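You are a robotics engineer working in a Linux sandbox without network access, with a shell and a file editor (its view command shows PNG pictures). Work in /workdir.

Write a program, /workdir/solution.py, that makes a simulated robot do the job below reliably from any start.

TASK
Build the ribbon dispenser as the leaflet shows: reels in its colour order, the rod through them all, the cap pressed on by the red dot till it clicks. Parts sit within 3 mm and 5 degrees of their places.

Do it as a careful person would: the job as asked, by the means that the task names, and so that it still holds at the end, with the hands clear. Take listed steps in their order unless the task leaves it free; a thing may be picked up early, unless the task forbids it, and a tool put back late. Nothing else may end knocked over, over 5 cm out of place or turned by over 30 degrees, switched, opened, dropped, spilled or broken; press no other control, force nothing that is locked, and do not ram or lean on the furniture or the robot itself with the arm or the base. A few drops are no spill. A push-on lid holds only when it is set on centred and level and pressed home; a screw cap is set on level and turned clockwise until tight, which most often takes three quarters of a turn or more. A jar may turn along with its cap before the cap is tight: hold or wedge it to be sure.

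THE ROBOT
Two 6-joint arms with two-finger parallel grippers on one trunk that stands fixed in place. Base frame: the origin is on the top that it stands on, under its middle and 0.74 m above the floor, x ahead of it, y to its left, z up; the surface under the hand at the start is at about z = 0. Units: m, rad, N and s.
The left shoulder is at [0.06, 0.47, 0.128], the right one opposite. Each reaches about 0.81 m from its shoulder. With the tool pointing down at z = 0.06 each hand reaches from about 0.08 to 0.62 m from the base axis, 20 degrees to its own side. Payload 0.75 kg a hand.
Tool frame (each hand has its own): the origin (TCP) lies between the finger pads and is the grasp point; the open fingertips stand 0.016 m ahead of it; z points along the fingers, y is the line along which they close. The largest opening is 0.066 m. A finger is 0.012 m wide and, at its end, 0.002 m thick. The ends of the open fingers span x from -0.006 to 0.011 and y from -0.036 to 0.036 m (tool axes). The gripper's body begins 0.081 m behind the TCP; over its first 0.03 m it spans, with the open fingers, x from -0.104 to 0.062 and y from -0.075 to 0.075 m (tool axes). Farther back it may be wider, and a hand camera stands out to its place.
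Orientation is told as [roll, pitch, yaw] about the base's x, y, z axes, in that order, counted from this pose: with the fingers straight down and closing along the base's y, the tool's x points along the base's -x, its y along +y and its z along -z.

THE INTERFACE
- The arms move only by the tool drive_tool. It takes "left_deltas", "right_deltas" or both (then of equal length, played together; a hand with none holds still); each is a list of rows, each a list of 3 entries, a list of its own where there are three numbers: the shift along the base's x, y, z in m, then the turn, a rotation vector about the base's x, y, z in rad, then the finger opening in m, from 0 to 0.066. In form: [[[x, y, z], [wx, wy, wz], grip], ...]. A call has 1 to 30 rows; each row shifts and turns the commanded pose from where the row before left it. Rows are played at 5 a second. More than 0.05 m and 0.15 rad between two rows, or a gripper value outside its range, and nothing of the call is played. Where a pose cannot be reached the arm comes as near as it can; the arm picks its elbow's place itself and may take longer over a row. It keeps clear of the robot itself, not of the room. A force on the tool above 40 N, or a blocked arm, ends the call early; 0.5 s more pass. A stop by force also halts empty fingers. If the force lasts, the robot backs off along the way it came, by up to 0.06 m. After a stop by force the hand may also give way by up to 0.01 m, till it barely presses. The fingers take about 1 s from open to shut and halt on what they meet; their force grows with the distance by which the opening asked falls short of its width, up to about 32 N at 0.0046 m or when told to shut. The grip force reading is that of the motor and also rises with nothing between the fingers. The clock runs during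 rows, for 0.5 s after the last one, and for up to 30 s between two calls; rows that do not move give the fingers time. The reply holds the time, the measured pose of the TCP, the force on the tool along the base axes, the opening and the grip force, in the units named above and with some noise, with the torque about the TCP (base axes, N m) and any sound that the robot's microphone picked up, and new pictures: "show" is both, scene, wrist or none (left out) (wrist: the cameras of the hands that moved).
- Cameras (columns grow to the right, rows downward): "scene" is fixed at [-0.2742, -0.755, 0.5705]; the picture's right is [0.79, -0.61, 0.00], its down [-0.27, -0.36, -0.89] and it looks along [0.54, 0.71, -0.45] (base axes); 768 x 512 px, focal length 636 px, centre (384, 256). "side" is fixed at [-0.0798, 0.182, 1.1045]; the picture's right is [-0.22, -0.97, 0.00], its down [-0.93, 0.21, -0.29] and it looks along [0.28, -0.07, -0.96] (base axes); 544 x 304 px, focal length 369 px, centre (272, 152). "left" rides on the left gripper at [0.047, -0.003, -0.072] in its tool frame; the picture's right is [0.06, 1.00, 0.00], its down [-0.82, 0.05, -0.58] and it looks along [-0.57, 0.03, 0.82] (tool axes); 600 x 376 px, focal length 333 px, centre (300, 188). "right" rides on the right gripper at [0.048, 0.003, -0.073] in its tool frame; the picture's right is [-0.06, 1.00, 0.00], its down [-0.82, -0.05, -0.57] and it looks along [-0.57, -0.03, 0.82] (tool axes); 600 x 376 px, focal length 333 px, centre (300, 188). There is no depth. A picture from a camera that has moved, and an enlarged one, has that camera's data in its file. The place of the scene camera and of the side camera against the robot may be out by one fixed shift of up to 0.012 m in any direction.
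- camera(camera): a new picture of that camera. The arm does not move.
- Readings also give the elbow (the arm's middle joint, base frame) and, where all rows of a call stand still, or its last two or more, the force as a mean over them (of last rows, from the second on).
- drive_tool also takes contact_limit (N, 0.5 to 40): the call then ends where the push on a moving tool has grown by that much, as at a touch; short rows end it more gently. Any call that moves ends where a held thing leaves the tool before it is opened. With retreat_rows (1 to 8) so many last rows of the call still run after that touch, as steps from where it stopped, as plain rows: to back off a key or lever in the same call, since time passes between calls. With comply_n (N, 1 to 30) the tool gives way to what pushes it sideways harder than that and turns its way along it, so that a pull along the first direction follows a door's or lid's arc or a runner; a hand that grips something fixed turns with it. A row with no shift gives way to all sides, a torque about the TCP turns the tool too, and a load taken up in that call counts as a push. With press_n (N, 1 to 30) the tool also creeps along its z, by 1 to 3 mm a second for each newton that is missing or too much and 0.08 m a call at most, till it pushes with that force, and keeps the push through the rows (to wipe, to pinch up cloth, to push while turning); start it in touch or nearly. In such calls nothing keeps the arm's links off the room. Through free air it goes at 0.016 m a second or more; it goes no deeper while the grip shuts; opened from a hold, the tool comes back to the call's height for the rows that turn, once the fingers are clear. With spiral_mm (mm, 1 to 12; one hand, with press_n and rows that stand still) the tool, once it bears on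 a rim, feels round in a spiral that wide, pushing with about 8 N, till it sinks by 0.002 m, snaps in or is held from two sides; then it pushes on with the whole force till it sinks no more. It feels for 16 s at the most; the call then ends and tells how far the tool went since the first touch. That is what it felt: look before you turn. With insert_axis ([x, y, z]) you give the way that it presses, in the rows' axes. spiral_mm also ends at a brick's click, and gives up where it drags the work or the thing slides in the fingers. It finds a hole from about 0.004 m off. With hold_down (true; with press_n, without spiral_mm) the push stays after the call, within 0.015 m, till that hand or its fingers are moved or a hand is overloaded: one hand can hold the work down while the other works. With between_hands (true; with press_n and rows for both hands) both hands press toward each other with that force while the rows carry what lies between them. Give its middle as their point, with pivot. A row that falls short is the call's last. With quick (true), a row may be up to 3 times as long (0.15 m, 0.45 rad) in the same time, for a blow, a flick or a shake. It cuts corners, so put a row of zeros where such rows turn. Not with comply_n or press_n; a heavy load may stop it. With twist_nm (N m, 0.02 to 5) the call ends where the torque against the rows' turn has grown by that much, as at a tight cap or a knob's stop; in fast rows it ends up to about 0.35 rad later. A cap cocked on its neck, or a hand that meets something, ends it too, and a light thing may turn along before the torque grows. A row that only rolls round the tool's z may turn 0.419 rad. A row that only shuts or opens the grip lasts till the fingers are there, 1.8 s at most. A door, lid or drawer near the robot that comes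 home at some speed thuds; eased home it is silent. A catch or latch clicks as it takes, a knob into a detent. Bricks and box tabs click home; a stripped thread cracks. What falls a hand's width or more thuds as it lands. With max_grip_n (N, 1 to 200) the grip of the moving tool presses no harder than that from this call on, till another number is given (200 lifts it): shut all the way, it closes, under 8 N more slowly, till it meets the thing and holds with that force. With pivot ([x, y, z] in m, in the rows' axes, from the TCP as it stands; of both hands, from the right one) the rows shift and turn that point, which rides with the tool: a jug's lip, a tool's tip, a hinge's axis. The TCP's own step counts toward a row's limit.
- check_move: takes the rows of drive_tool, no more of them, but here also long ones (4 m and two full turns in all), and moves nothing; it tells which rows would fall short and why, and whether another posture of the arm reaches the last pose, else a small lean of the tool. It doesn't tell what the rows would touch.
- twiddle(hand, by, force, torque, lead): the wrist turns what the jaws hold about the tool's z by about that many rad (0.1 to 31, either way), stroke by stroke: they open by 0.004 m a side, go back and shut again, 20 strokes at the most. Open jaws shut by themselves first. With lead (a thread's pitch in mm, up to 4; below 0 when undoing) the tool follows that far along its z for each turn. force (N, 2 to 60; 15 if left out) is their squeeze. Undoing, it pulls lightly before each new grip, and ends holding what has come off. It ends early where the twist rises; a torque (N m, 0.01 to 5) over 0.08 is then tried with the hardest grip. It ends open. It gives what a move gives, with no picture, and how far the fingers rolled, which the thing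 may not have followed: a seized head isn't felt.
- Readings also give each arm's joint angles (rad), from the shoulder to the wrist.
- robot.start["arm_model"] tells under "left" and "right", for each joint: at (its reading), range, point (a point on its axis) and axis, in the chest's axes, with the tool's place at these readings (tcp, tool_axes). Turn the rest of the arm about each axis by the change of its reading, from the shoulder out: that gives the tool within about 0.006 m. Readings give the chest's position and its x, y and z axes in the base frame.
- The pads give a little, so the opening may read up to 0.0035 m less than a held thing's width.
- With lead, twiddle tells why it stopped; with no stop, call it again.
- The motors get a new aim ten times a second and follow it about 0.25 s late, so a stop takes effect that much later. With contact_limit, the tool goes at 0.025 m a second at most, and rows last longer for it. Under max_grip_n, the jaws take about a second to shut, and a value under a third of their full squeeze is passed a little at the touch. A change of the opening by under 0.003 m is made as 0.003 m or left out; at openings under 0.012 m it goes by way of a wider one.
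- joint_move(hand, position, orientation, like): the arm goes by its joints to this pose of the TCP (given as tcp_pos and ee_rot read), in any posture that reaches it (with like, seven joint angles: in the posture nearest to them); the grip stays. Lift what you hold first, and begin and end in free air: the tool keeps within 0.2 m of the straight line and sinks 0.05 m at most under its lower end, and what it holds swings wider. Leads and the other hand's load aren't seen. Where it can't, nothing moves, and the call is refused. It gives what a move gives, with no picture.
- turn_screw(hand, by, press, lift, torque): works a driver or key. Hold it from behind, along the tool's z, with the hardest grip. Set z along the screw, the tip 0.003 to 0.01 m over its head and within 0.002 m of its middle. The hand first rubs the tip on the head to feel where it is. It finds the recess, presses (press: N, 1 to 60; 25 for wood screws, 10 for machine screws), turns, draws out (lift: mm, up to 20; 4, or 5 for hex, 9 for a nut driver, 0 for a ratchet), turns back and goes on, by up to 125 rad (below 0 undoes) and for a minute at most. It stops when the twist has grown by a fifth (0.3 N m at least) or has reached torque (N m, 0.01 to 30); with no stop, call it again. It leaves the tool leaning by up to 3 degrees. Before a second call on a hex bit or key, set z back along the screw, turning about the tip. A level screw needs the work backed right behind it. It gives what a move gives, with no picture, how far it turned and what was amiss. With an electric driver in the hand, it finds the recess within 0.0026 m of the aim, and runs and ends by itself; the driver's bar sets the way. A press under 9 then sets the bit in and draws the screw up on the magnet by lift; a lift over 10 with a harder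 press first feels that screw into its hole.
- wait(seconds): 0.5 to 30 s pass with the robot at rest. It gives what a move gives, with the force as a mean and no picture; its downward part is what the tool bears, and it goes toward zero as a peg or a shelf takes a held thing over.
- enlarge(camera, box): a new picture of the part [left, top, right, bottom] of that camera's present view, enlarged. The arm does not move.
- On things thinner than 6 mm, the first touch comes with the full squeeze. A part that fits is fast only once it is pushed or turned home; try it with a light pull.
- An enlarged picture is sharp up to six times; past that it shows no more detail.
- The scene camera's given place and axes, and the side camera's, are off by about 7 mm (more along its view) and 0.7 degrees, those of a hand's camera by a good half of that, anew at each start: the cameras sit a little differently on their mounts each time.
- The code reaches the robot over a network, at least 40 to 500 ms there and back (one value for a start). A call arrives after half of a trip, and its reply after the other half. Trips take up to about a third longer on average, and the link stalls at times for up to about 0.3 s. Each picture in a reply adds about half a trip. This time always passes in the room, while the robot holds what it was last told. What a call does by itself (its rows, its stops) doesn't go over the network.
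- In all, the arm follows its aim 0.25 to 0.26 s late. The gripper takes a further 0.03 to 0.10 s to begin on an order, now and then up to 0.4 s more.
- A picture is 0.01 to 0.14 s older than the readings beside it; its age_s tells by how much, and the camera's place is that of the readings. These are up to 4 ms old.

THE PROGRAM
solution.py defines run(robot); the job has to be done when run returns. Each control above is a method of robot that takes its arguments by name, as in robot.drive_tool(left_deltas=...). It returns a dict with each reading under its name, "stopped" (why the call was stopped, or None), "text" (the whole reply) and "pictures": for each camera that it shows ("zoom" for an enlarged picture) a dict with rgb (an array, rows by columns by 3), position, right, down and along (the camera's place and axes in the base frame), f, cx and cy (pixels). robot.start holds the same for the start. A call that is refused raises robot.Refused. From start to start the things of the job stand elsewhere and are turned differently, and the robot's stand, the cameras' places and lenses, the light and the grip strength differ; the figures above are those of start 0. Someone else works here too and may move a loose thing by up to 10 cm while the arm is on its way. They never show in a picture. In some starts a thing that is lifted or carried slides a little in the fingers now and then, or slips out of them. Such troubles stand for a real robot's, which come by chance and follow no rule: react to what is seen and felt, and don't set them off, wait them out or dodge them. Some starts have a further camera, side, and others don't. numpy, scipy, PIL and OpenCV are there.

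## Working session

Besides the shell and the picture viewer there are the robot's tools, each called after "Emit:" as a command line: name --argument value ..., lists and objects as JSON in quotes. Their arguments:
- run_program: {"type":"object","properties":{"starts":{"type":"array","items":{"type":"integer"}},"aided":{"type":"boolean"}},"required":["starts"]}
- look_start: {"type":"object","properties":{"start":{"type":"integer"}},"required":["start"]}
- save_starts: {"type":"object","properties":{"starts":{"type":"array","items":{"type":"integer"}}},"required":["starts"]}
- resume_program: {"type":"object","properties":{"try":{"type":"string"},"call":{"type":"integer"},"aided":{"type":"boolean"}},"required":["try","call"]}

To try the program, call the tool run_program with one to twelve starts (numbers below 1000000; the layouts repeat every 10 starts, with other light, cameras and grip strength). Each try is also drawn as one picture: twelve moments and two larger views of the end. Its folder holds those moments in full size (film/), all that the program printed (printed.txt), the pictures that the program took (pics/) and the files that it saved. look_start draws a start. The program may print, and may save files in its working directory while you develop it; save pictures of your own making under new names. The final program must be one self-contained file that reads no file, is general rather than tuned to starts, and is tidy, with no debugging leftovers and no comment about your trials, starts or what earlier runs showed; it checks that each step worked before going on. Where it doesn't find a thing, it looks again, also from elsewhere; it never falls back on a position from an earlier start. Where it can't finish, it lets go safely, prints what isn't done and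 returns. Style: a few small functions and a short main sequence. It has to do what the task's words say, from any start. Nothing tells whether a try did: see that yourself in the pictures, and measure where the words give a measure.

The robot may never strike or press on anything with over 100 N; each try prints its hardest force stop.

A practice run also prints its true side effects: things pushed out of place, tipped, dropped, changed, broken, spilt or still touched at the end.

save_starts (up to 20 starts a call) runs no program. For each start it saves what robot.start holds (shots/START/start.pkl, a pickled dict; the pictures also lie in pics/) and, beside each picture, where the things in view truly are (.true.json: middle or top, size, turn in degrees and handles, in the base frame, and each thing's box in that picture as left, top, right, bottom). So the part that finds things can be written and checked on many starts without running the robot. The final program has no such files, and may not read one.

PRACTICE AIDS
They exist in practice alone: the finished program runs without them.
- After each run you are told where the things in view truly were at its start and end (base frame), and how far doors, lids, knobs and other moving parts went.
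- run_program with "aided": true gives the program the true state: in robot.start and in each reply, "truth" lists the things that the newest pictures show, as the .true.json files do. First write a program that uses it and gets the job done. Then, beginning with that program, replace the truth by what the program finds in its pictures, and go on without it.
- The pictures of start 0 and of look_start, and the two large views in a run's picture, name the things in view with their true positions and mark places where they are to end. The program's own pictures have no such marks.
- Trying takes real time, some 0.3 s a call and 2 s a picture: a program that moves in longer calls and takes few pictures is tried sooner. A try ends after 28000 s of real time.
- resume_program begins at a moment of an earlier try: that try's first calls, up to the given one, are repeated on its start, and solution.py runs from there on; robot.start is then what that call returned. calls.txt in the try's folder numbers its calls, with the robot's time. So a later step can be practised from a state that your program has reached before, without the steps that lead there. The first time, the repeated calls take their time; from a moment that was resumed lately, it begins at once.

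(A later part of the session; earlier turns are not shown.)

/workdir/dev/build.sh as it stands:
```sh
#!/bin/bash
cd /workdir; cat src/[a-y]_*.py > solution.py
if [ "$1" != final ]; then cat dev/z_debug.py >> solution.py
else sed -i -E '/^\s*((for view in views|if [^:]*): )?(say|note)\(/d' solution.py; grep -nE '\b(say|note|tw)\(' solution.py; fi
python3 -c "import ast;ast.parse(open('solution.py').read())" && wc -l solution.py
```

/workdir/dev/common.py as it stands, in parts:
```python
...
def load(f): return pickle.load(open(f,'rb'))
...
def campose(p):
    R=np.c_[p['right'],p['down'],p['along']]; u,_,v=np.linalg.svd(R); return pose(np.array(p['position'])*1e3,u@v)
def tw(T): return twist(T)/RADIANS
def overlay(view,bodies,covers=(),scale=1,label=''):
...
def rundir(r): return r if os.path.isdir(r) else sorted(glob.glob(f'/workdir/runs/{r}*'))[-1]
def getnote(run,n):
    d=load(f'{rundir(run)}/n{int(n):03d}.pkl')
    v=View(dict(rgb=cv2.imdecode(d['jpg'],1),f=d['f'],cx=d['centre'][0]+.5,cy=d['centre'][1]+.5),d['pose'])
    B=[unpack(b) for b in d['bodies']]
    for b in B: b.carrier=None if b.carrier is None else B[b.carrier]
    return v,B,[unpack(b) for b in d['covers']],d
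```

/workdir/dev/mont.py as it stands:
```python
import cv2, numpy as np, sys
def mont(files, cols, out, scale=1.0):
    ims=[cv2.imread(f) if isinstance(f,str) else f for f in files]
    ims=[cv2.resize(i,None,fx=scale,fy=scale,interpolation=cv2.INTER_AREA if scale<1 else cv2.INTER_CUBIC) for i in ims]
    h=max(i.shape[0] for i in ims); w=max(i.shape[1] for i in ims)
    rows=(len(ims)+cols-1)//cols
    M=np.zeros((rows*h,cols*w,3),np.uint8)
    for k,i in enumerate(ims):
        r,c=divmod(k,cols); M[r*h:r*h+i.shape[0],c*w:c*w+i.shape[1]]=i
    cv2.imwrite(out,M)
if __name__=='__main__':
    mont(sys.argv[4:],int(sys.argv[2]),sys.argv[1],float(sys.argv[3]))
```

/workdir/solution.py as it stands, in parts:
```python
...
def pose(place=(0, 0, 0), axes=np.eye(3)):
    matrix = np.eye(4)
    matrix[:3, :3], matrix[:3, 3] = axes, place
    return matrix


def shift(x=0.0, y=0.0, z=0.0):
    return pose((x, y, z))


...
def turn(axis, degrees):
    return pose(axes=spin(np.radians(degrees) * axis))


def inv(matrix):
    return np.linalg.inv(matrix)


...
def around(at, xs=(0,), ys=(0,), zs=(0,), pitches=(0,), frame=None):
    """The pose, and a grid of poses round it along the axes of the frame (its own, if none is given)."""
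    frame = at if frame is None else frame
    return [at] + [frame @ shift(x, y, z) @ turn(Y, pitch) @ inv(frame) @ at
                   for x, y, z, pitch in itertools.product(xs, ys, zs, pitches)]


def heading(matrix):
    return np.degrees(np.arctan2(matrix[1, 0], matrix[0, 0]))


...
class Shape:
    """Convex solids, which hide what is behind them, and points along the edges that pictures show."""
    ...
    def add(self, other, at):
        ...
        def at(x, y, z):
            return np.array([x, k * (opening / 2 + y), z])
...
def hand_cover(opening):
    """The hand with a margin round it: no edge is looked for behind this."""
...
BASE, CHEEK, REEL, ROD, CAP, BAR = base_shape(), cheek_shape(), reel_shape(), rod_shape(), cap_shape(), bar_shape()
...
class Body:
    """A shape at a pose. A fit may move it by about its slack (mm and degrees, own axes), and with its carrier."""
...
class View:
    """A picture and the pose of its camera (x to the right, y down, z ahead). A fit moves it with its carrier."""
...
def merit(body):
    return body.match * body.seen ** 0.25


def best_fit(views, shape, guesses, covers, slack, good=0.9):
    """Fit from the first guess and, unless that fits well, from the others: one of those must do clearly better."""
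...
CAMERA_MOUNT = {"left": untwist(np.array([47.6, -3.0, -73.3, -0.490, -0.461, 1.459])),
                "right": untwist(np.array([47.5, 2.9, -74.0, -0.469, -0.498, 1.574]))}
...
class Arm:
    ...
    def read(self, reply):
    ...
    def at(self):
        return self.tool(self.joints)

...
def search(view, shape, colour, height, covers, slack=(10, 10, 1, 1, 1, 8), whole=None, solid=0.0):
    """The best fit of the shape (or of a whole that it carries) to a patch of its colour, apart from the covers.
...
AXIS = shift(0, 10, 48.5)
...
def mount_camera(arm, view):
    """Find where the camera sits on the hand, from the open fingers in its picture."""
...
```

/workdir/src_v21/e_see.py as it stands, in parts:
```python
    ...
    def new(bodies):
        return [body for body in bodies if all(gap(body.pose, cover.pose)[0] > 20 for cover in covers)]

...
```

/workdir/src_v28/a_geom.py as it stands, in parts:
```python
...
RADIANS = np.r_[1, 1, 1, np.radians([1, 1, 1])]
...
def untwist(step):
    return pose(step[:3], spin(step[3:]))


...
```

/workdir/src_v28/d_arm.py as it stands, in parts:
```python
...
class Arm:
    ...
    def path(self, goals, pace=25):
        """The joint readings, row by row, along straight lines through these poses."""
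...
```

View /tmp/m.png

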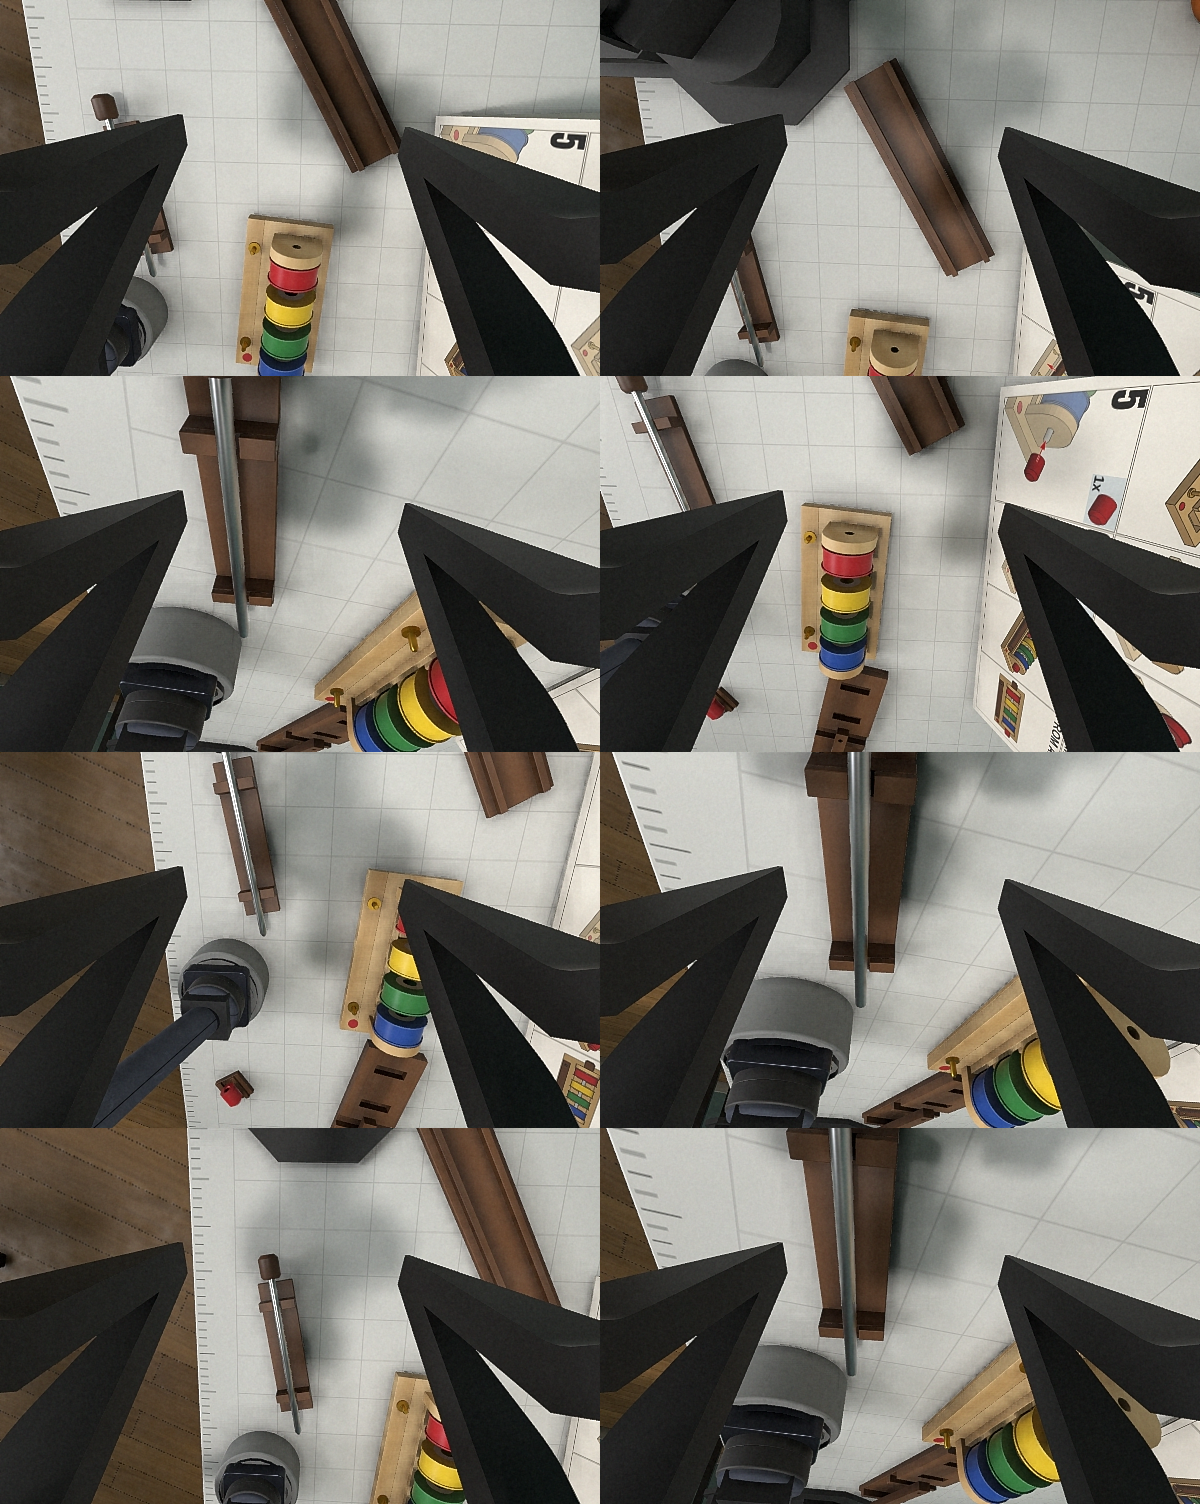

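```bash
cd /workdir; rm -f dev/resume/*.pkl; dev/build.sh; cat dev/z_debug.py | head -130; grep -n "note(\|say(" src/g_job.py | head -40
```

```text
1511 solution.py


import pickle as _pickle, time as _time
np.set_printoptions(precision=2, suppress=True, linewidth=200, legacy='1.25')
_S = dict(n=0, calls=0, t=0, moves=[])
_LOG = open('log.txt', 'w')
def tw(T): return twist(T) / RADIANS
def say(*a): print(f"[c{_S['calls']} t{_S['t']:.0f} p{_time.process_time():.0f}]", *[round(float(x), 2) if isinstance(x, float) else x for x in a], flush=True, file=_LOG)
def _name(shape):
    return next((k for k, v in globals().items() if v is shape and k.isupper()), None)
def _pack(b, bodies):
    d = dict(b.__dict__); d['shape'] = _name(b.shape) or b.shape; d['carrier'] = bodies.index(b.carrier) if b.carrier in bodies else None
    if not isinstance(d['shape'], str): d['shape'] = dict(b.shape.__dict__)
    return d
def note(label, view, bodies, covers):
    _S['n'] += 1; bodies = list(bodies)
    say(f"#{_S['n']}", label, [f"{_name(b.shape)} {b.match:.2f}/{b.seen:.0f}" + (f" {tw(inv(b.guess) @ b.pose).round(1)}" if i == 0 or b.carrier is None else "") for i, b in enumerate(bodies)])
    _pickle.dump(dict(label=label, jpg=cv2.imencode('.png', view.rgb)[1], f=view.f, centre=view.centre, pose=view.pose, bodies=[_pack(b, bodies) for b in bodies], covers=[_pack(b, []) for b in covers], truth=_S.get('truth')), open(f"n{_S['n']:03d}.pkl", 'wb'))
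class _Spy:
    def __init__(self, robot): self._r = robot; self.start = robot.start; self.Refused = robot.Refused
    def __getattr__(self, name):
        f = getattr(self._r, name)
        def call(**kw):
            r = f(**kw); _S['calls'] += 1; _S['t'] = r.get('time_s', _S['t'])
            if r.get('truth'): _S['truth'] = r['truth']
            extra = {k: v for k, v in r.items() if not k.startswith(('left_', 'right_', 'chest', 'left joints', 'right joints')) and k not in ('text', 'pictures', 'truth', 'time_s') and v}
            extra.pop('stops so far', None)
            if name == 'check_move' and 'fall short' in r['text']: say('  CHECK', r['text'][:420].replace('\n', ' '))
            if 'out of reach' in r['text'] and name != 'check_move': say('  REACH', r['text'][:420].replace('\n', ' '))
            if extra and name != 'check_move': say('  <<', name, extra)
            if 'left the tool' in str(r.get('stopped')) and 'truth' in self.start:
                say('   DROP at', r['left_tcp_pos'], r['right_tcp_pos'])
                self._r.wait(seconds=2); _S['calls'] += 1
                for cam in ('left' if 'left hand' in r['stopped'] else 'right', 'scene'):
                    T = self._r.camera(camera=cam)['truth']; _S['calls'] += 1
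                    for t in (T['things'] if isinstance(T, dict) else T):
                        if any(w in t['name'] for w in ('cheek', 'satin', 'bar', 'reel rod', 'rod cap')): say('   DROP', cam, t['name'], t['centre'], t.get('yaw'), t.get('tilt'))
            return r
        return call
_move = Arm.move
def _logged(self, *goals, **kw):
    q0, band = self.joints, self.dead_band(goals[-1])
    _move(self, *goals, **kw)
    _S['moves'].append(dict(side=self.side, call=_S['calls'], q0=q0, q=self.joints, goal=goals[-1], at=self.at, band=band, kw=kw, aim=self.aim, err=self.errors, force=self.force, sag=self.sag))
Arm.move = _logged
_run = run
def run(robot):
    try: _run(_Spy(robot))
    finally: _pickle.dump(_S['moves'], open('moves.pkl', 'wb'))
_watch = Bench.watch
def _watched(self, arm, *a, **k):
    r = _watch(self, arm, *a, **k)
    for p in self.parts:
        if p.hand and _S.get('truth'):
            w = self.where(p) @ shift(80.5 if p is self.rod else 0, 0, -6.5 if p.shape is CHEEK else 0)
            T = _S['truth']; T = T['things'] if isinstance(T, dict) else T
            t = min(T, key=lambda t: np.linalg.norm(1e3 * np.array(t['centre']) - w[:3, 3]))
            b = [u for u in T if 'base' in u['name']]
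            if b: _S['tb'] = b[0]
            b = _S.get('tb')
            if b:
                B = pose(1e3 * np.array(b['centre']) * [1, 1, 0]) @ turn(Z, b['yaw'])
                if B[1, 0] > 0: B = B @ turn(Z, 180)
                say('   truth', t['name'], 'rel est-true', carry(inv(self.base), w[:3, 3]) - carry(inv(B), 1e3 * np.array(t['centre'])), 'tilt', t['tilt'], 'est pitch', np.degrees(np.arcsin((inv(self.base) @ w)[2, 0])), b['centre'], b['yaw'])
    return r
Bench.watch = _watched
def _save(bench, index):
    side = lambda a: a.side if a else None
    st = dict(arms={a.side: {k: v for k, v in a.__dict__.items() if k != 'robot'} for a in (bench.left, bench.right)},
              parts=[dict(pose=p.pose, on_base=p.on_base, in_hand=p.in_hand, taken=p.taken, hand=side(p.hand)) for p in bench.parts],
              bench={k: v for k, v in bench.__dict__.items() if k in ('base', 'level', 'lost', 'doubt', 'post')}, helper=side(bench.helper), index=index, calls=_S['calls'])
    _pickle.dump(st, open(f"state{index}.pkl", 'wb'))
    say('STEP', index, 'call', _S['calls'])
_persist = persist
_RESUME = None
def persist(bench, step, arm, part):
    index = _S['step'] = _S.get('step', -1) + 1
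    if _RESUME and index < _RESUME['index']: return True
    _save(bench, index)
    return _persist(bench, step, arm, part)
_binit = Bench.__init__
def _bench_init(self, robot):
    global _RESUME
    import os
    import glob
    if robot.start['time_s'] < 1: return _binit(self, robot)
    states = [_pickle.load(open(f, 'rb')) for f in glob.glob('/workdir/dev/resume/*.pkl')]
    _RESUME = st = min(states, key=lambda s: sum(np.abs(s['arms'][k]['joints'] - np.array(robot.start[f'{k}_joint angles'])[JOINTS]).sum() for k in s['arms']))
    _ainit = Arm.__init__
    def ainit(a, robot, side): a.__dict__.update(st['arms'][side]); a.robot = robot
    Arm.__init__ = ainit; _binit(self, robot); Arm.__init__ = _ainit
    arms = {'left': self.left, 'right': self.right, None: None}
    for p, d in zip(self.parts, st['parts']): p.__dict__.update(d); p.hand = arms[d['hand']]
    self.__dict__.update(st['bench']); self.helper = arms[st['helper']]; _S['calls'] = st['calls']
Bench.__init__ = _bench_init
62:    note("mount", view, [fingers], ())
78:        note("base", view, [base] if base else [], covers)
104:        note("rest", view, [rest] if rest else [], covers)
108:    note(part.name, view, [body] if body else [], covers)
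135:        note("pick rest", view, [rest], bench.covers())
144:        say("   scatter", body.match, rival.match, merit(rival) / max(merit(body), 0.01))
146:    note(f"pick {part.name} {tw(inv(part.pose) @ body.pose).round(1)} z {body.pose[2, 3]:.1f}", view, [body], covers)
159:            say("helper", arm.side, yaw, goal[:3, 3])
188:            say("hold", place, lean, roll, "margin", margin)
216:    say("grip", arm.opening, tw(inv(grasp) @ arm.at))
279:        say("line up", part.name, offset[:3, 3], miss, "in hand", tw(part.in_hand))
293:        say("enter", part.name, bench.off_seat(part), arm.force)
295:        say("entered", part.name, bench.off_seat(part), "in hand", tw(part.in_hand))
307:            say("lower", bench.off_seat(part), part.hand.force)
317:            say("slide", x, bench.off_seat(rod), rod.hand.force)
319:            say("slid", x, bench.off_seat(rod))
321:                say("TROUBLE snag")
337:        say("placed", part.name, shown, bench.off_seat(part))
392:    say("rod", bench.off_seat(rod))
424:            say("press", *(tw(inv(bench.base @ AXIS) @ a.at)[:3] for a in lines), *(a.force @ bench.base[:3, :3] for a in lines), [a.side for a in pushing])
444:    say("back up", arm.side, lean)
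476:        say("enter", bar.name, bench.off_seat(bar), arm.force)
480:        say("entered", bar.name, bench.off_seat(bar), "in hand", tw(bar.in_hand))
572:            say("TROUBLE", part.name, trouble)
```

Emit:
run_program --starts '[12000]'

```text
start 12000: the program ran to its end; ended at 684 s after 381 calls; force stops 0; side effects: none; picture: runs/066_start12000/film.png
truly, at the start (base frame, m): dispenser base middle [0.202, 0.037, 0.018], turned -94.0 degrees; dispenser cheek middle [0.211, -0.124, 0.043], turned -104.0 degrees; dispenser cheek middle [0.196, -0.182, 0.043], turned -104.0 degrees; red satin reel middle [0.249, 0.284, 0.038], turned -61.0 degrees; yellow satin reel middle [0.19, 0.389, 0.038], turned -61.0 degrees; green satin reel middle [0.278, 0.232, 0.038], turned -61.0 degrees; blue satin reel middle [0.219, 0.336, 0.038], turned -61.0 degrees; guide bar middle [0.171, -0.279, 0.024], turned -104.0 degrees; reel rod middle [0.029, 0.167, 0.024], turned 10.0 degrees; red rod cap middle [-0.001, -0.175, 0.02], turned 123.0 degrees; reel cradle middle [0.234, 0.31, 0.008], turned -61.0 degrees; parts board middle [0.188, -0.216, 0.009], turned -104.0 degrees; leaflet middle [0.47, 0.051, 0.133], turned -88.0 degrees; rod rest middle [0.03, 0.163, 0.012], turned -80.0 degrees; orange overlock cone middle [0.53, 0.505, 0.051], turned -90.0 degrees
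truly, at the end (base frame, m): dispenser base middle [0.202, 0.035, 0.018], turned -95.0 degrees; dispenser cheek middle [0.205, -0.045, 0.042], turned -95.0 degrees; dispenser cheek middle [0.218, 0.114, 0.042], turned -95.0 degrees; red satin reel middle [0.216, 0.094, 0.048], turned -95.0 degrees; yellow satin reel middle [0.213, 0.053, 0.048], turned -95.0 degrees; green satin reel middle [0.21, 0.014, 0.048], turned -95.0 degrees; blue satin reel middle [0.206, -0.027, 0.048], turned -95.0 degrees; guide bar middle [0.162, 0.038, 0.027], turned -95.0 degrees; reel rod middle [0.212, 0.04, 0.048], turned -5.0 degrees; red rod cap middle [0.204, -0.064, 0.048], turned -4.0 degrees; reel cradle middle [0.233, 0.31, 0.008], turned -61.0 degrees; parts board middle [0.188, -0.216, 0.009], turned -104.0 degrees; orange overlock cone middle [0.53, 0.505, 0.051], turned -90.0 degrees; teal overlock cone middle [0.55, 0.58, 0.051], turned -90.0 degrees; rod rest middle [0.03, 0.163, 0.012], turned -80.0 degrees
Done.
```

```bash
cd /workdir; dev/build.sh final; cmp solution.py solution_final_v28.py; cat runs/065_start12000/pics/123_left.json; echo; ls runs/066_start12000/pics/*left.png | xargs -n1 basename | tr '\n' ' '; echo; grep -n "mount\|STEP\|base \|pick\|rest" runs/066_start12000/log.txt | cut -c1-200 | head -50; sed -n 105,175p runs/065_start12000/calls.txt | awk '{printf "%s:%s:%s  ", $1,$2,$4}'
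```

```text
1388 solution.py
{"position": [0.1773, 0.2941, 0.3699], "right": [0.9982, 0.0585, 0.0073], "down": [0.0497, -0.9018, 0.4292], "along": [0.0317, -0.4281, -0.9032], "f": 332.9, "cx": 300.0, "cy": 188.0, "age_s": 0.045}
000_left.png 107_left.png 111_left.png 114_left.png 118_left.png 124_left.png 136_left.png 139_left.png 142_left.png 144_left.png 151_left.png 157_left.png 167_left.png 169_left.png 175_left.png 177_left.png 183_left.png 193_left.png 205_left.png 209_left.png 213_left.png 215_left.png 220_left.png 224_left.png 235_left.png 237_left.png 239_left.png 242_left.png 246_left.png 249_left.png 256_left.png 270_left.png 274_left.png 283_left.png 310_left.png 408_left.png 413_left.png 416_left.png 422_left.png 
1:[c0 t0 p1] STEP 0 call 0
2:[c5 t13 p1] #1 mount ['None 1.00/130 [ 4.2  3.1 -5.4 -0.1  0.1 -0.4]']
3:[c5 t13 p3] #2 base ['None 0.97/319 [ 1.  -6.2  0.2 -0.7  1.1 -0. ]']
12:[c19 t44 p8] #7 pick cheek [ 1.3  0.4  1.3 -0.2  0.6 -0.1] z 49.8 ['CHEEK 0.86/187 [ 1.3  0.4  1.3 -0.2  0.6 -0.1]']
37:[c45 t91 p10] STEP 1 call 45
39:[c49 t98 p11] #18 pick cheek [ 4.7 -0.7  0.3 -0.1 -1.4  0.3] z 48.3 ['CHEEK 0.85/189 [-5.3 -0.7 -0.5 -0.1 -1.4  0.3]']
62:[c77 t147 p13] STEP 2 call 77
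63:[c84 t162 p14] #29 mount ['None 0.98/130 [ 5.4 -2.1  6.9  0.2 -0.1  0. ]']
64:[c84 t162 p18] #30 base ['None 0.97/372 [-3.9 -0.1 -0.1 -0.6  4.6  0.4]']
75:[c98 t194 p22] #37 pick blue reel [-0.1  1.4  1.4  0.1  0.1 -0.3] z 40.4 ['REEL 0.96/339 [-0.1  1.4  1.4  0.1  0.1 -0.3]']
98:[c122 t237 p24] STEP 3 call 122
100:[c127 t246 p25] #48 pick green reel [ 1.3  0.6  0.5 -0.  -0.3 -0.3] z 38.7 ['REEL 0.98/339 [ 1.3  0.6  0.5 -0.  -0.3 -0.3]']
123:[c150 t285 p26] STEP 4 call 150
135:[c160 t297 p28] #59 pick yellow reel [ 0.8  2.1  0.3  0.1  0.3 -1.3] z 39.2 ['REEL 0.97/309 [ 0.8  2.1  0.3  0.1  0.3 -1.3]']
157:[c184 t340 p29] STEP 5 call 184
159:[c188 t348 p30] #70 pick red reel [ 0.8  0.7 -0.2 -0.1 -0.9 -0.2] z 38.8 ['REEL 0.98/342 [ 0.8  0.7 -0.2 -0.1 -0.9 -0.2]']
181:[c208 t383 p32] STEP 6 call 208
182:[c211 t389 p33] #81 rest ['ROD_REST 0.96/135 [-0.3  0.1  0.9 -0.7  0.2 -0. ]']
185:[c217 t400 p33] #83 pick rest ['ROD_REST 0.94/206 [-0.9  0.8 -1.6  0.9 -0.1 -0.1]']
186:[c217 t400 p33] #84 pick rod [-2.3 -0.2 -1.9  0.8 -0.1 -0.1] z 24.1 ['ROD 0.99/125 [-1.3 -0.7  0.  -0.   0.  -0.1]']
233:[c264 t476 p41] STEP 7 call 264
267:[c291 t514 p46] STEP 8 call 291
270:[c299 t530 p46] #114 pick cap [ 1.1  1.   0.9 -0.  -0.5 -1. ] z 20.6 ['CAP 0.94/86 [ 1.1  1.   0.9 -0.  -0.5 -1. ]']
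297:[c335 t590 p48] STEP 9 call 335
299:[c346 t614 p52] #123 rest ['BOARD 0.91/260 [ 0.5  0.5  1.1 -0.9 -0.  -0.1]']
302:[c351 t625 p52] #125 pick guide bar [ 0.1  0.5 -2.4 -0.   1.1 -0. ] z 24.5 ['BAR 0.97/171 [ 0.1  0.5 -2.4 -0.   1.1 -0. ]']
105:204.2:drive_tool  106:205.9:drive_tool  107:206.1:camera  108:210.3:drive_tool  109:212.0:drive_tool  110:212.2:camera  111:215.8:check_move  112:219.2:drive_tool  113:221.3:drive_tool  114:223.1:drive_tool  115:223.3:camera  116:234.6:check_move  117:236.3:drive_tool  118:236.5:camera  119:238.4:drive_tool  120:240.1:drive_tool  121:242.4:drive_tool  122:244.2:drive_tool  123:245.9:drive_tool  124:247.4:drive_tool  125:250.3:drive_tool  126:255.7:drive_tool  127:257.6:drive_tool  128:259.3:drive_tool  129:259.5:camera  130:263.4:drive_tool  131:263.7:camera  132:265.6:drive_tool  133:267.3:drive_tool  134:269.2:drive_tool  135:270.9:drive_tool  136:272.6:drive_tool  137:272.8:camera  138:275.0:drive_tool  139:276.7:drive_tool  140:278.4:drive_tool  141:278.6:camera  142:281.1:drive_tool  143:281.3:camera  144:283.4:drive_tool  145:285.4:drive_tool  146:287.7:drive_tool  147:289.4:drive_tool  148:289.6:camera  149:290.5:check_move  150:295.0:drive_tool  151:297.3:drive_tool  152:297.5:camera  153:308.5:check_move  154:310.2:drive_tool  155:311.9:drive_tool  156:312.1:camera  157:314.0:drive_tool  158:315.7:drive_tool  159:317.5:drive_tool  160:319.8:drive_tool  161:321.5:drive_tool  162:323.0:drive_tool  163:325.9:drive_tool  164:330.1:drive_tool  165:332.1:drive_tool  166:332.2:camera  167:335.1:drive_tool  168:336.7:drive_tool  169:336.9:camera  170:338.9:drive_tool  171:340.6:drive_tool  172:342.3:drive_tool  173:344.0:drive_tool  174:345.7:drive_tool  175:347.4:drive_tool  
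```

```bash
cd /workdir; python3 - <<E
from PIL import Image,ImageDraw
import glob
fs=sorted(glob.glob('runs/065_start12000/pics/*_left.png'))[1:25]
W=Image.new('RGB',(1600,251*6))
for i,f in enumerate(fs):
    im=Image.open(f).resize((400,251)); ImageDraw.Draw(im).text((3,3),f[-12:-9],fill='yellow')
    W.paste(im,(400*(i%4),251*(i//4)))
W.save('/tmp/m.png')
E
```

```text
(no output)
```

View /tmp/m.png

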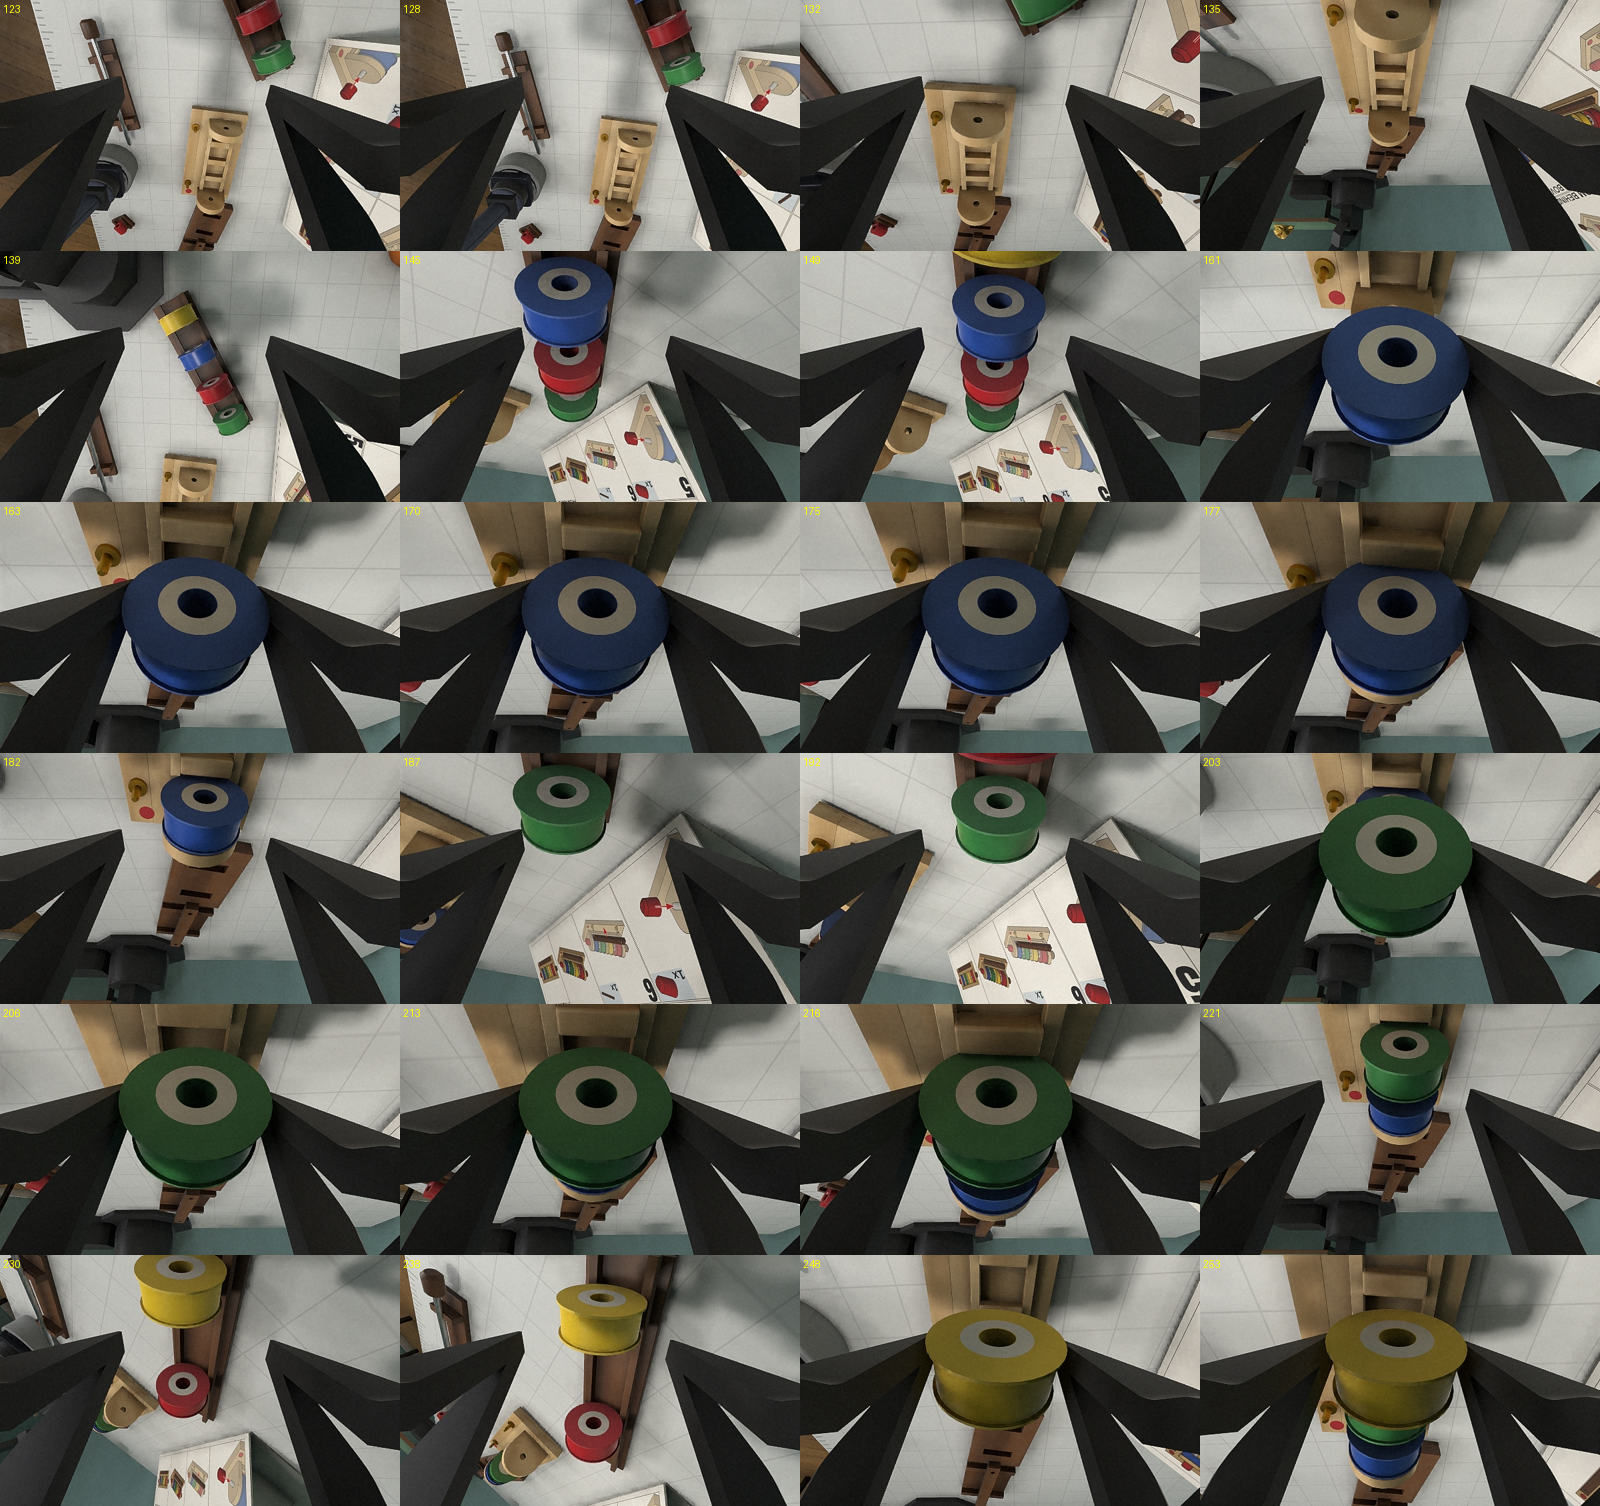

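```bash
cd /workdir; sed -n 335,410p solution.py; cat > dev/t_flip.py <<'E'
exec(open('/workdir/dev/common.py').read())
import json
from PIL import Image
run=sys.argv[1]
for n in sys.argv[2:]:
    f=glob.glob(f'{rundir(run)}/pics/{n}_*.png')[0]; side='left' if 'left' in f else 'right'
    p=json.load(open(f[:-3]+'json')); p['rgb']=np.array(Image.open(f).convert('RGB'))
    class A: pass
    arm=A(); arm.at=campose(p)@inv(CAMERA_MOUNT[side]); arm.opening=65.9; arm.mounted=False; arm.eye=CAMERA_MOUNT[side]
    view=View(p,arm.at@arm.eye); mount_camera(arm,view)
    print('mounted',arm.mounted,tw(inv(CAMERA_MOUNT[side])@arm.eye))
    whole=Shape().add(BASE,pose()).add(CHEEK,AXIS@shift(80)).add(CHEEK,AXIS@shift(-80))
    covers=[Body(hand_cover(66),arm.at)]
    b=search(view,BASE,'pale',0,covers,(10,10,8,4,4,8),whole)
    print(n,b.match,b.seen,merit(b),tw(b.pose),heading(b.pose))
    g=b.pose@shift(0,10)@turn(Z,180)@shift(0,-10)
    c=best_fit([view],whole,around(g,(-12,-6,0,6,12),(-20,-12,-6,0,6,12,20)),covers,(10,10,8,4,4,8),good=0.95)
    print(' flipped',c.match,c.seen,merit(c),tw(c.pose),heading(c.pose))
    cv2.imwrite(f'/tmp/f{n}.png',np.hstack([overlay(view,[x],covers,2)[250:,400:900] for x in (b,c)]))
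E
python3 dev/t_flip.py 065_start12000 123 128
```

```text
            normal = np.diag(stiffness)
            right = -stiffness * np.concatenate([twist(inv(body.guess) @ body.pose) for body in bodies])
            for trace in traces:
                misses, weights = trace.misses(spread)
                slopes = np.hstack([trace.slopes(body) for body in bodies])
                weighted = slopes.T * weights * trace.share / spread ** 2
                normal, right = normal + weighted @ slopes, right + weighted @ misses
            for body, step in zip(bodies, np.linalg.solve(normal, right).reshape(-1, 6)):
                motion = body.pose @ untwist(step) @ inv(body.pose)
                body.pose = motion @ body.pose
                for load in (other for other in bodies if other.carrier is body):
                    load.pose, load.guess = motion @ load.pose, motion @ load.guess
                for rider in (view for view in views if view.carrier is body):
                    rider.pose = motion @ rider.pose
    for body, doubt in zip(bodies, np.sqrt(np.diag(np.linalg.inv(normal))).reshape(-1, 6)):
        own = [trace for trace in traces if trace.body is body]
        body.doubt, body.seen = doubt, sum(trace.share.sum() for trace in own)
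        body.match = sum(trace.share @ np.minimum(3 * trace.misses(1.0)[1], 1) for trace in own) / max(body.seen, 1)


def fitted(views, shape, guess, covers, slack, reaches=(10, 5, 3)):
    body = Body(shape, guess, slack)
    fit(views, [body], covers, reaches)
    return body


def merit(body):
    return body.match * body.seen ** 0.25


def best_fit(views, shape, guesses, covers, slack, good=0.9):
    """Fit from the first guess and, unless that fits well, from the others: one of those must do clearly better."""
    body = fitted(views, shape, guesses[0], covers, slack)
    if body.match > good:
        return body
    rival = max((fitted(views, shape, guess, covers, slack) for guess in guesses[1:]), key=merit)
    return rival if merit(rival) > 1.05 * merit(body) and rival.match > body.match else body


def apart(body, covers):
    return all(gap(body.pose, cover.pose)[0] > 20 for cover in covers)


def scatter_fit(view, shape, at, covers, spread):
    """Fit a thing that may have tumbled by about this much, from ever closer scatters round the best fit so far."""
    middle, random = pose(shape.dots[:, :3].mean(axis=0)), np.random.default_rng(0)
    body = Body(shape, at)
    for share in (1, 1, 0.5, 0.25):
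        steps = random.normal(size=(50, 6)) * share * RADIANS * spread
        rivals = [fitted([view], shape, body.pose @ middle @ untwist(step) @ inv(middle), covers,
                         0.5 + np.divide(spread, 2), (16, 10, 5, 3)) for step in steps]
        body = max([body, *(rival for rival in rivals if apart(rival, covers))], key=merit)
    return body


# ---------------------------------------------------------------- the arms

OPEN = 66.0
JOINTS = [0, 1, 3, 4, 5, 6]
BENT = np.array([-np.inf, -np.inf, 0.45, -np.inf, -np.inf, -np.inf])
CAMERA_MOUNT = {"left": untwist(np.array([47.6, -3.0, -73.3, -0.490, -0.461, 1.459])),
                "right": untwist(np.array([47.5, 2.9, -74.0, -0.469, -0.498, 1.574]))}


class Trouble(Exception):
    """A step did not work."""


class Arm:
    """One arm. Its poses are true ones: the readings with the errors of the joints and the tool taken out."""

    def __init__(self, robot, side):
        self.robot, self.side = robot, side
        model, chest = robot.start["arm_model"][side], 1000 * np.array(robot.start["chest position"])
        self.pivots, self.axes = 1000 * np.array(model["point"])[JOINTS] + chest, unit(np.array(model["axis"])[JOINTS])
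        self.zero, self.limits = np.array(model["at"])[JOINTS], np.array(model["range"])[JOINTS]
mounted True [ 1.59  1.57 -2.19  0.1   0.14  0.05]
123 0.9759563453890626 372.3888030807992 4.287257271612886 [219.7   52.78  -8.08   2.71   0.36 -94.31] -94.30116834929481
 flipped 0.8141801419419985 377.2855172639364 3.5882941677617874 [239.45  51.29  -7.6    0.67  -2.36  85.67] 85.69923845348572
mounted True [ 1.57  1.6  -2.14  0.12  0.16  0.06]
128 0.974637098909504 375.72099930403584 4.291007816837927 [220.26  54.02  -7.56   2.86   0.61 -94.3 ] -94.29483689106657
 flipped 0.8133309613132529 381.5302065187853 3.594591449713412 [240.33  52.1   -7.48   0.51  -2.71  85.62] 85.6607790212987
```

```bash
cd /workdir; cat > dev/t_flip2.py <<'E'
exec(open('/workdir/dev/common.py').read())
import json
from PIL import Image
run=sys.argv[1]; n=sys.argv[2]
f=glob.glob(f'{rundir(run)}/pics/{n}_*.png')[0]; side='left' if 'left' in f else 'right'
p=json.load(open(f[:-3]+'json')); p['rgb']=np.array(Image.open(f).convert('RGB'))
class A: pass
arm=A(); arm.at=campose(p)@inv(CAMERA_MOUNT[side]); arm.opening=65.9; arm.mounted=False; arm.eye=CAMERA_MOUNT[side]
view=View(p,arm.at@arm.eye); mount_camera(arm,view)
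whole=Shape().add(BASE,pose()).add(CHEEK,AXIS@shift(80)).add(CHEEK,AXIS@shift(-80))
rng=np.random.default_rng(1); at0=arm.at
for i in range(int(sys.argv[3])):
    arm.at=at0@untwist(rng.normal(size=6)*RADIANS*[2,2,2,.5,.5,.5]); view.pose=arm.at@arm.eye
    covers=[Body(hand_cover(66),arm.at)]
    b=search(view,BASE,'pale',0,covers,(10,10,8,4,4,8),whole)
    print(i,round(b.match,2),round(b.seen),b.pose[:3,3],round(heading(b.pose)),flush=True)
E
time python3 dev/t_flip2.py 065_start12000 123 24
```

```text
0 0.98 373 [223.23  55.82  -9.64] -95
1 0.98 372 [218.97  51.77  -9.14] -95
2 0.98 372 [218.67  51.42  -7.62] -94
3 0.98 372 [217.58  54.28 -10.6 ] -95
4 0.98 372 [216.38  47.86  -8.85] -94
5 0.98 372 [211.37  58.47  -8.41] -94
6 0.98 372 [217.67  48.93  -6.31] -94
7 0.98 372 [218.71  52.91  -7.94] -94
8 0.98 372 [224.43  56.12  -9.47] -94
9 0.98 372 [218.31  51.69  -7.3 ] -94
10 0.98 372 [223.79  53.16  -6.08] -94
11 0.98 372 [221.3   56.03  -6.99] -94
12 0.98 373 [222.41  51.05  -8.33] -94
13 0.98 372 [221.04  49.05  -6.68] -94
14 0.98 372 [220.02  55.33  -7.32] -95
15 0.98 372 [225.76  58.04  -9.27] -93
16 0.98 372 [217.1   50.12  -4.24] -95
17 0.98 372 [223.53  51.27  -8.96] -94
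18 0.98 372 [217.26  55.28  -5.82] -95
19 0.98 372 [217.18  49.78  -4.92] -95
20 0.98 372 [217.44  62.05  -7.34] -94
21 0.98 372 [220.83  48.96  -6.02] -95
22 0.98 372 [224.26  51.41  -6.9 ] -94
23 0.98 372 [214.29  52.38  -6.32] -94
real	1m31.053s
user	1m24.675s
sys	0m2.820s
```

```bash
cd /workdir; cmp solution.py solution_final_v28.py && echo same; diff -r src src_v28 && echo srcsame
```

```text
same
srcsame
```

```bash
cd /workdir; python3 - <<'E'
import glob,json,os
calls=[l.split() for l in open('runs/065_start12000/calls.txt') if l[0].isdigit()]
pics=sorted(f for f in glob.glob('runs/065_start12000/pics/*.json') if not os.path.basename(f).startswith('000'))
k=0
for c in calls[:125]:
    s=' '.join(c)
    if c[3]=='camera':
        j=json.load(open(pics[k])); s+=f"  {os.path.basename(pics[k])} {j['position']} along {j['along']} right {j['right']}"; k+=1
    if int(c[0])>=76: print(s)
E
sed -n 58,76p runs/066_start12000/log.txt | cut -c1-220
```

```text
76 145.9 s drive_tool
77 147.8 s drive_tool
78 148.1 s camera  101_right.json [0.1854, -0.1165, 0.1369] along [0.1815, 0.8113, -0.5557] right [-0.9646, 0.2567, 0.0599]
79 150.2 s drive_tool
80 151.8 s drive_tool
81 153.6 s drive_tool
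82 153.8 s camera  106_right.json [0.1861, -0.1173, 0.1206] along [0.1766, 0.8257, -0.5357] right [-0.9644, 0.2541, 0.0738]
83 155.7 s drive_tool
84 155.8 s camera  108_right.json [0.1858, -0.1167, 0.1122] along [0.1807, 0.8213, -0.5411] right [-0.9624, 0.2612, 0.0751]
85 158.4 s drive_tool
86 158.6 s camera  110_right.json [0.1857, -0.115, 0.1019] along [0.1871, 0.8205, -0.5401] right [-0.9625, 0.2629, 0.0661]
87 161.4 s drive_tool
88 162.9 s drive_tool
89 165.2 s drive_tool
90 167.0 s drive_tool
91 167.2 s camera  116_right.json [0.1837, -0.1394, 0.1651] along [0.1805, 0.8231, -0.5385] right [-0.9627, 0.2601, 0.0747]
92 172.8 s drive_tool
93 174.4 s drive_tool
94 176.2 s drive_tool
95 179.2 s drive_tool
96 181.0 s drive_tool
97 181.2 s camera  123_left.json [0.1773, 0.2941, 0.3699] along [0.0317, -0.4281, -0.9032] right [0.9982, 0.0585, 0.0073]
98 187.8 s drive_tool
99 189.1 s drive_tool
100 190.8 s drive_tool
101 191.0 s camera  128_left.json [0.1733, 0.2971, 0.3718] along [0.0004, -0.3925, -0.9198] right [0.9981, 0.0557, -0.0233]
102 197.0 s drive_tool
103 198.7 s drive_tool
104 198.9 s camera  132_left.json [0.2433, 0.2642, 0.2233] along [0.0084, -0.6188, -0.7855] right [0.9997, -0.0134, 0.0213]
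105 204.2 s drive_tool
106 205.9 s drive_tool
107 206.1 s camera  135_left.json [0.2297, 0.221, 0.1949] along [-0.0456, -0.8498, -0.5251] right [0.9989, -0.0454, -0.0134]
108 210.3 s drive_tool
109 212.0 s drive_tool
110 212.2 s camera  139_left.json [0.2331, 0.3968, 0.379] along [-0.0057, -0.2171, -0.9762] right [0.9982, 0.0558, -0.0182]
111 215.8 s check_move
112 219.2 s drive_tool
113 221.3 s drive_tool
114 223.1 s drive_tool
115 223.3 s camera  145_left.json [0.1936, 0.4259, 0.1497] along [0.4147, -0.7006, -0.5807] right [0.8374, 0.5436, -0.0579]
116 234.6 s check_move
117 236.3 s drive_tool
118 236.5 s camera  149_left.json [0.1739, 0.4205, 0.1489] along [0.4073, -0.6855, -0.6034] right [0.8406, 0.5397, -0.0458]
119 238.4 s drive_tool
120 240.1 s drive_tool
121 242.4 s drive_tool
122 244.2 s drive_tool
123 245.9 s drive_tool
124 247.4 s drive_tool
125 250.3 s drive_tool
[c77 t147 p13] #27 sight [-0.1 -0.3  0.   0.1  0.1  0.1] ['BASE 0.98/419 [ 0.2  0.1  0.4  0.2 -0.1 -0. ]', 'CHEEK 0.99/79', 'CHEEK 0.89/139']
[c77 t147 p13]    learn right [ 0.06 -0.65  0.22 -0.11  0.24  0.04] chi 2.84
[c77 t147 p13] #28 measure cheek [-0.2  0.  -0.5 -0.3  0.3 -0.1] ['CHEEK 0.88/139 [-0.2  0.  -0.5 -0.3  0.3 -0.1]']
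[c77 t147 p13] placed cheek 0.88 [-0.16  0.04 -0.54 -0.26  0.34 -0.14]
[c77 t147 p13] STEP 2 call 77
[c84 t162 p14] #29 mount ['None 0.98/130 [ 5.4 -2.1  6.9  0.2 -0.1  0. ]']
[c84 t162 p18] #30 base ['None 0.97/372 [-3.9 -0.1 -0.1 -0.6  4.6  0.4]']
[c84 t162 p18]    learn left [-22.63  11.8   -7.47   1.51   1.98   2.38] chi 2.32
[c87 t172 p19] #31 sight [ 3.1 -0.9  1.2 -0.3 -0.1 -0. ] ['BASE 0.97/326 [-0.1  0.1  0.3  0.2 -0.1  0. ]', 'CHEEK 0.96/82', 'CHEEK 0.99/65']
[c87 t172 p19]    learn left [ 2.67 -1.22  1.59 -0.06 -0.08 -0.02] chi 2.24
[c90 t177 p19] #32 sight [ 0.7 -1.4 -0.3  0.2  0.1 -0.2] ['BASE 0.99/324 [0.  0.1 0.3 0.4 0.1 0. ]', 'CHEEK 0.97/106', 'CHEEK 0.99/67']
[c90 t177 p19]    learn left [ 0.85 -1.4  -0.17  0.31  0.05 -0.29] chi 3.94
[c93 t183 p19] #33 red reel ['REEL 0.97/120 [ 0.1 -0.1  0.4  0.  -0.1 -0. ]']
[c93 t183 p21] #34 yellow reel ['REEL 0.83/97 [-0.1 -0.   0.4 -0.   0.   0. ]']
[c93 t183 p21] #35 green reel ['REEL 0.99/123 [-0.   0.   0.1 -0.   0.1  0.1]']
[c93 t183 p22] #36 blue reel ['REEL 0.95/118 [-0.1  0.1  0.5 -0.   0.1 -0.1]']
[c94 t183 p22] hold (-3, 0, 3) 20 0 margin 10
[c98 t194 p22] #37 pick blue reel [-0.1  1.4  1.4  0.1  0.1 -0.3] z 40.4 ['REEL 0.96/339 [-0.1  1.4  1.4  0.1  0.1 -0.3]']
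[c103 t203 p22] grip 54.3 [-0.54  0.12 -0.44  0.05 -0.16 -0.1 ]
```

```bash
cd /workdir; cat runs/066_start12000/pics/107_left.json; echo; cat > dev/t_flip3.py <<'E'
exec(open('/workdir/dev/common.py').read())
import json
from PIL import Image
v,B,covers,d=getnote('066_start12000',30)
def pic(f):
    p=json.load(open(f[:-3]+'json')); p['rgb']=np.array(Image.open(f).convert('RGB')); return p
p0=pic('/workdir/runs/066_start12000/pics/107_left.png'); p=pic('/workdir/runs/065_start12000/pics/123_left.png')
M=campose(p)@inv(campose(p0))
whole=Shape().add(BASE,pose()).add(CHEEK,AXIS@shift(80)).add(CHEEK,AXIS@shift(-80))
rng=np.random.default_rng(1)
for i in range(int(sys.argv[1])):
    at=M@v.pose; J=at@untwist(rng.normal(size=6)*RADIANS*[.5,.5,.5,.1,.1,.1]*(i>0))@inv(at)
    view=View(p,J@at); cs=[Body(covers[0].shape,J@M@covers[0].pose),*covers[1:]]
    b=search(view,BASE,'pale',0,cs,(10,10,8,4,4,8),whole)
    print(i,round(b.match,2),round(b.seen),b.pose[:3,3],round(heading(b.pose)),flush=True)
E
time python3 dev/t_flip3.py 16
```

```text
{"position": [0.176, 0.2941, 0.3712], "right": [0.9982, 0.0581, 0.0131], "down": [0.0468, -0.9014, 0.4304], "along": [0.0368, -0.4291, -0.9026], "f": 332.9, "cx": 300.0, "cy": 188.0, "age_s": 0.044}
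0 0.81 377 [239.22  50.72  -7.24] 86
1 0.98 372 [219.15  51.99  -7.88] -94
2 0.98 372 [219.09  52.77  -7.76] -94
3 0.98 372 [219.94  52.23  -7.46] -94
4 0.98 372 [218.2   52.71  -7.87] -94
5 0.98 372 [220.83  54.2   -8.59] -94
6 0.98 372 [218.24  52.94  -8.2 ] -94
7 0.98 372 [219.45  52.72  -7.91] -94
8 0.98 372 [220.41  51.28  -7.26] -94
9 0.98 372 [218.92  52.44  -8.37] -94
10 0.98 372 [219.67  51.67  -6.62] -94
11 0.98 372 [220.52  52.48  -6.83] -94
12 0.98 372 [218.89  52.43  -8.05] -94
13 0.98 372 [218.22  52.31  -8.3 ] -94
14 0.98 372 [220.19  52.07  -7.21] -94
15 0.98 372 [220.93  52.12  -7.47] -94
real	0m54.545s
user	0m54.166s
sys	0m0.928s
```

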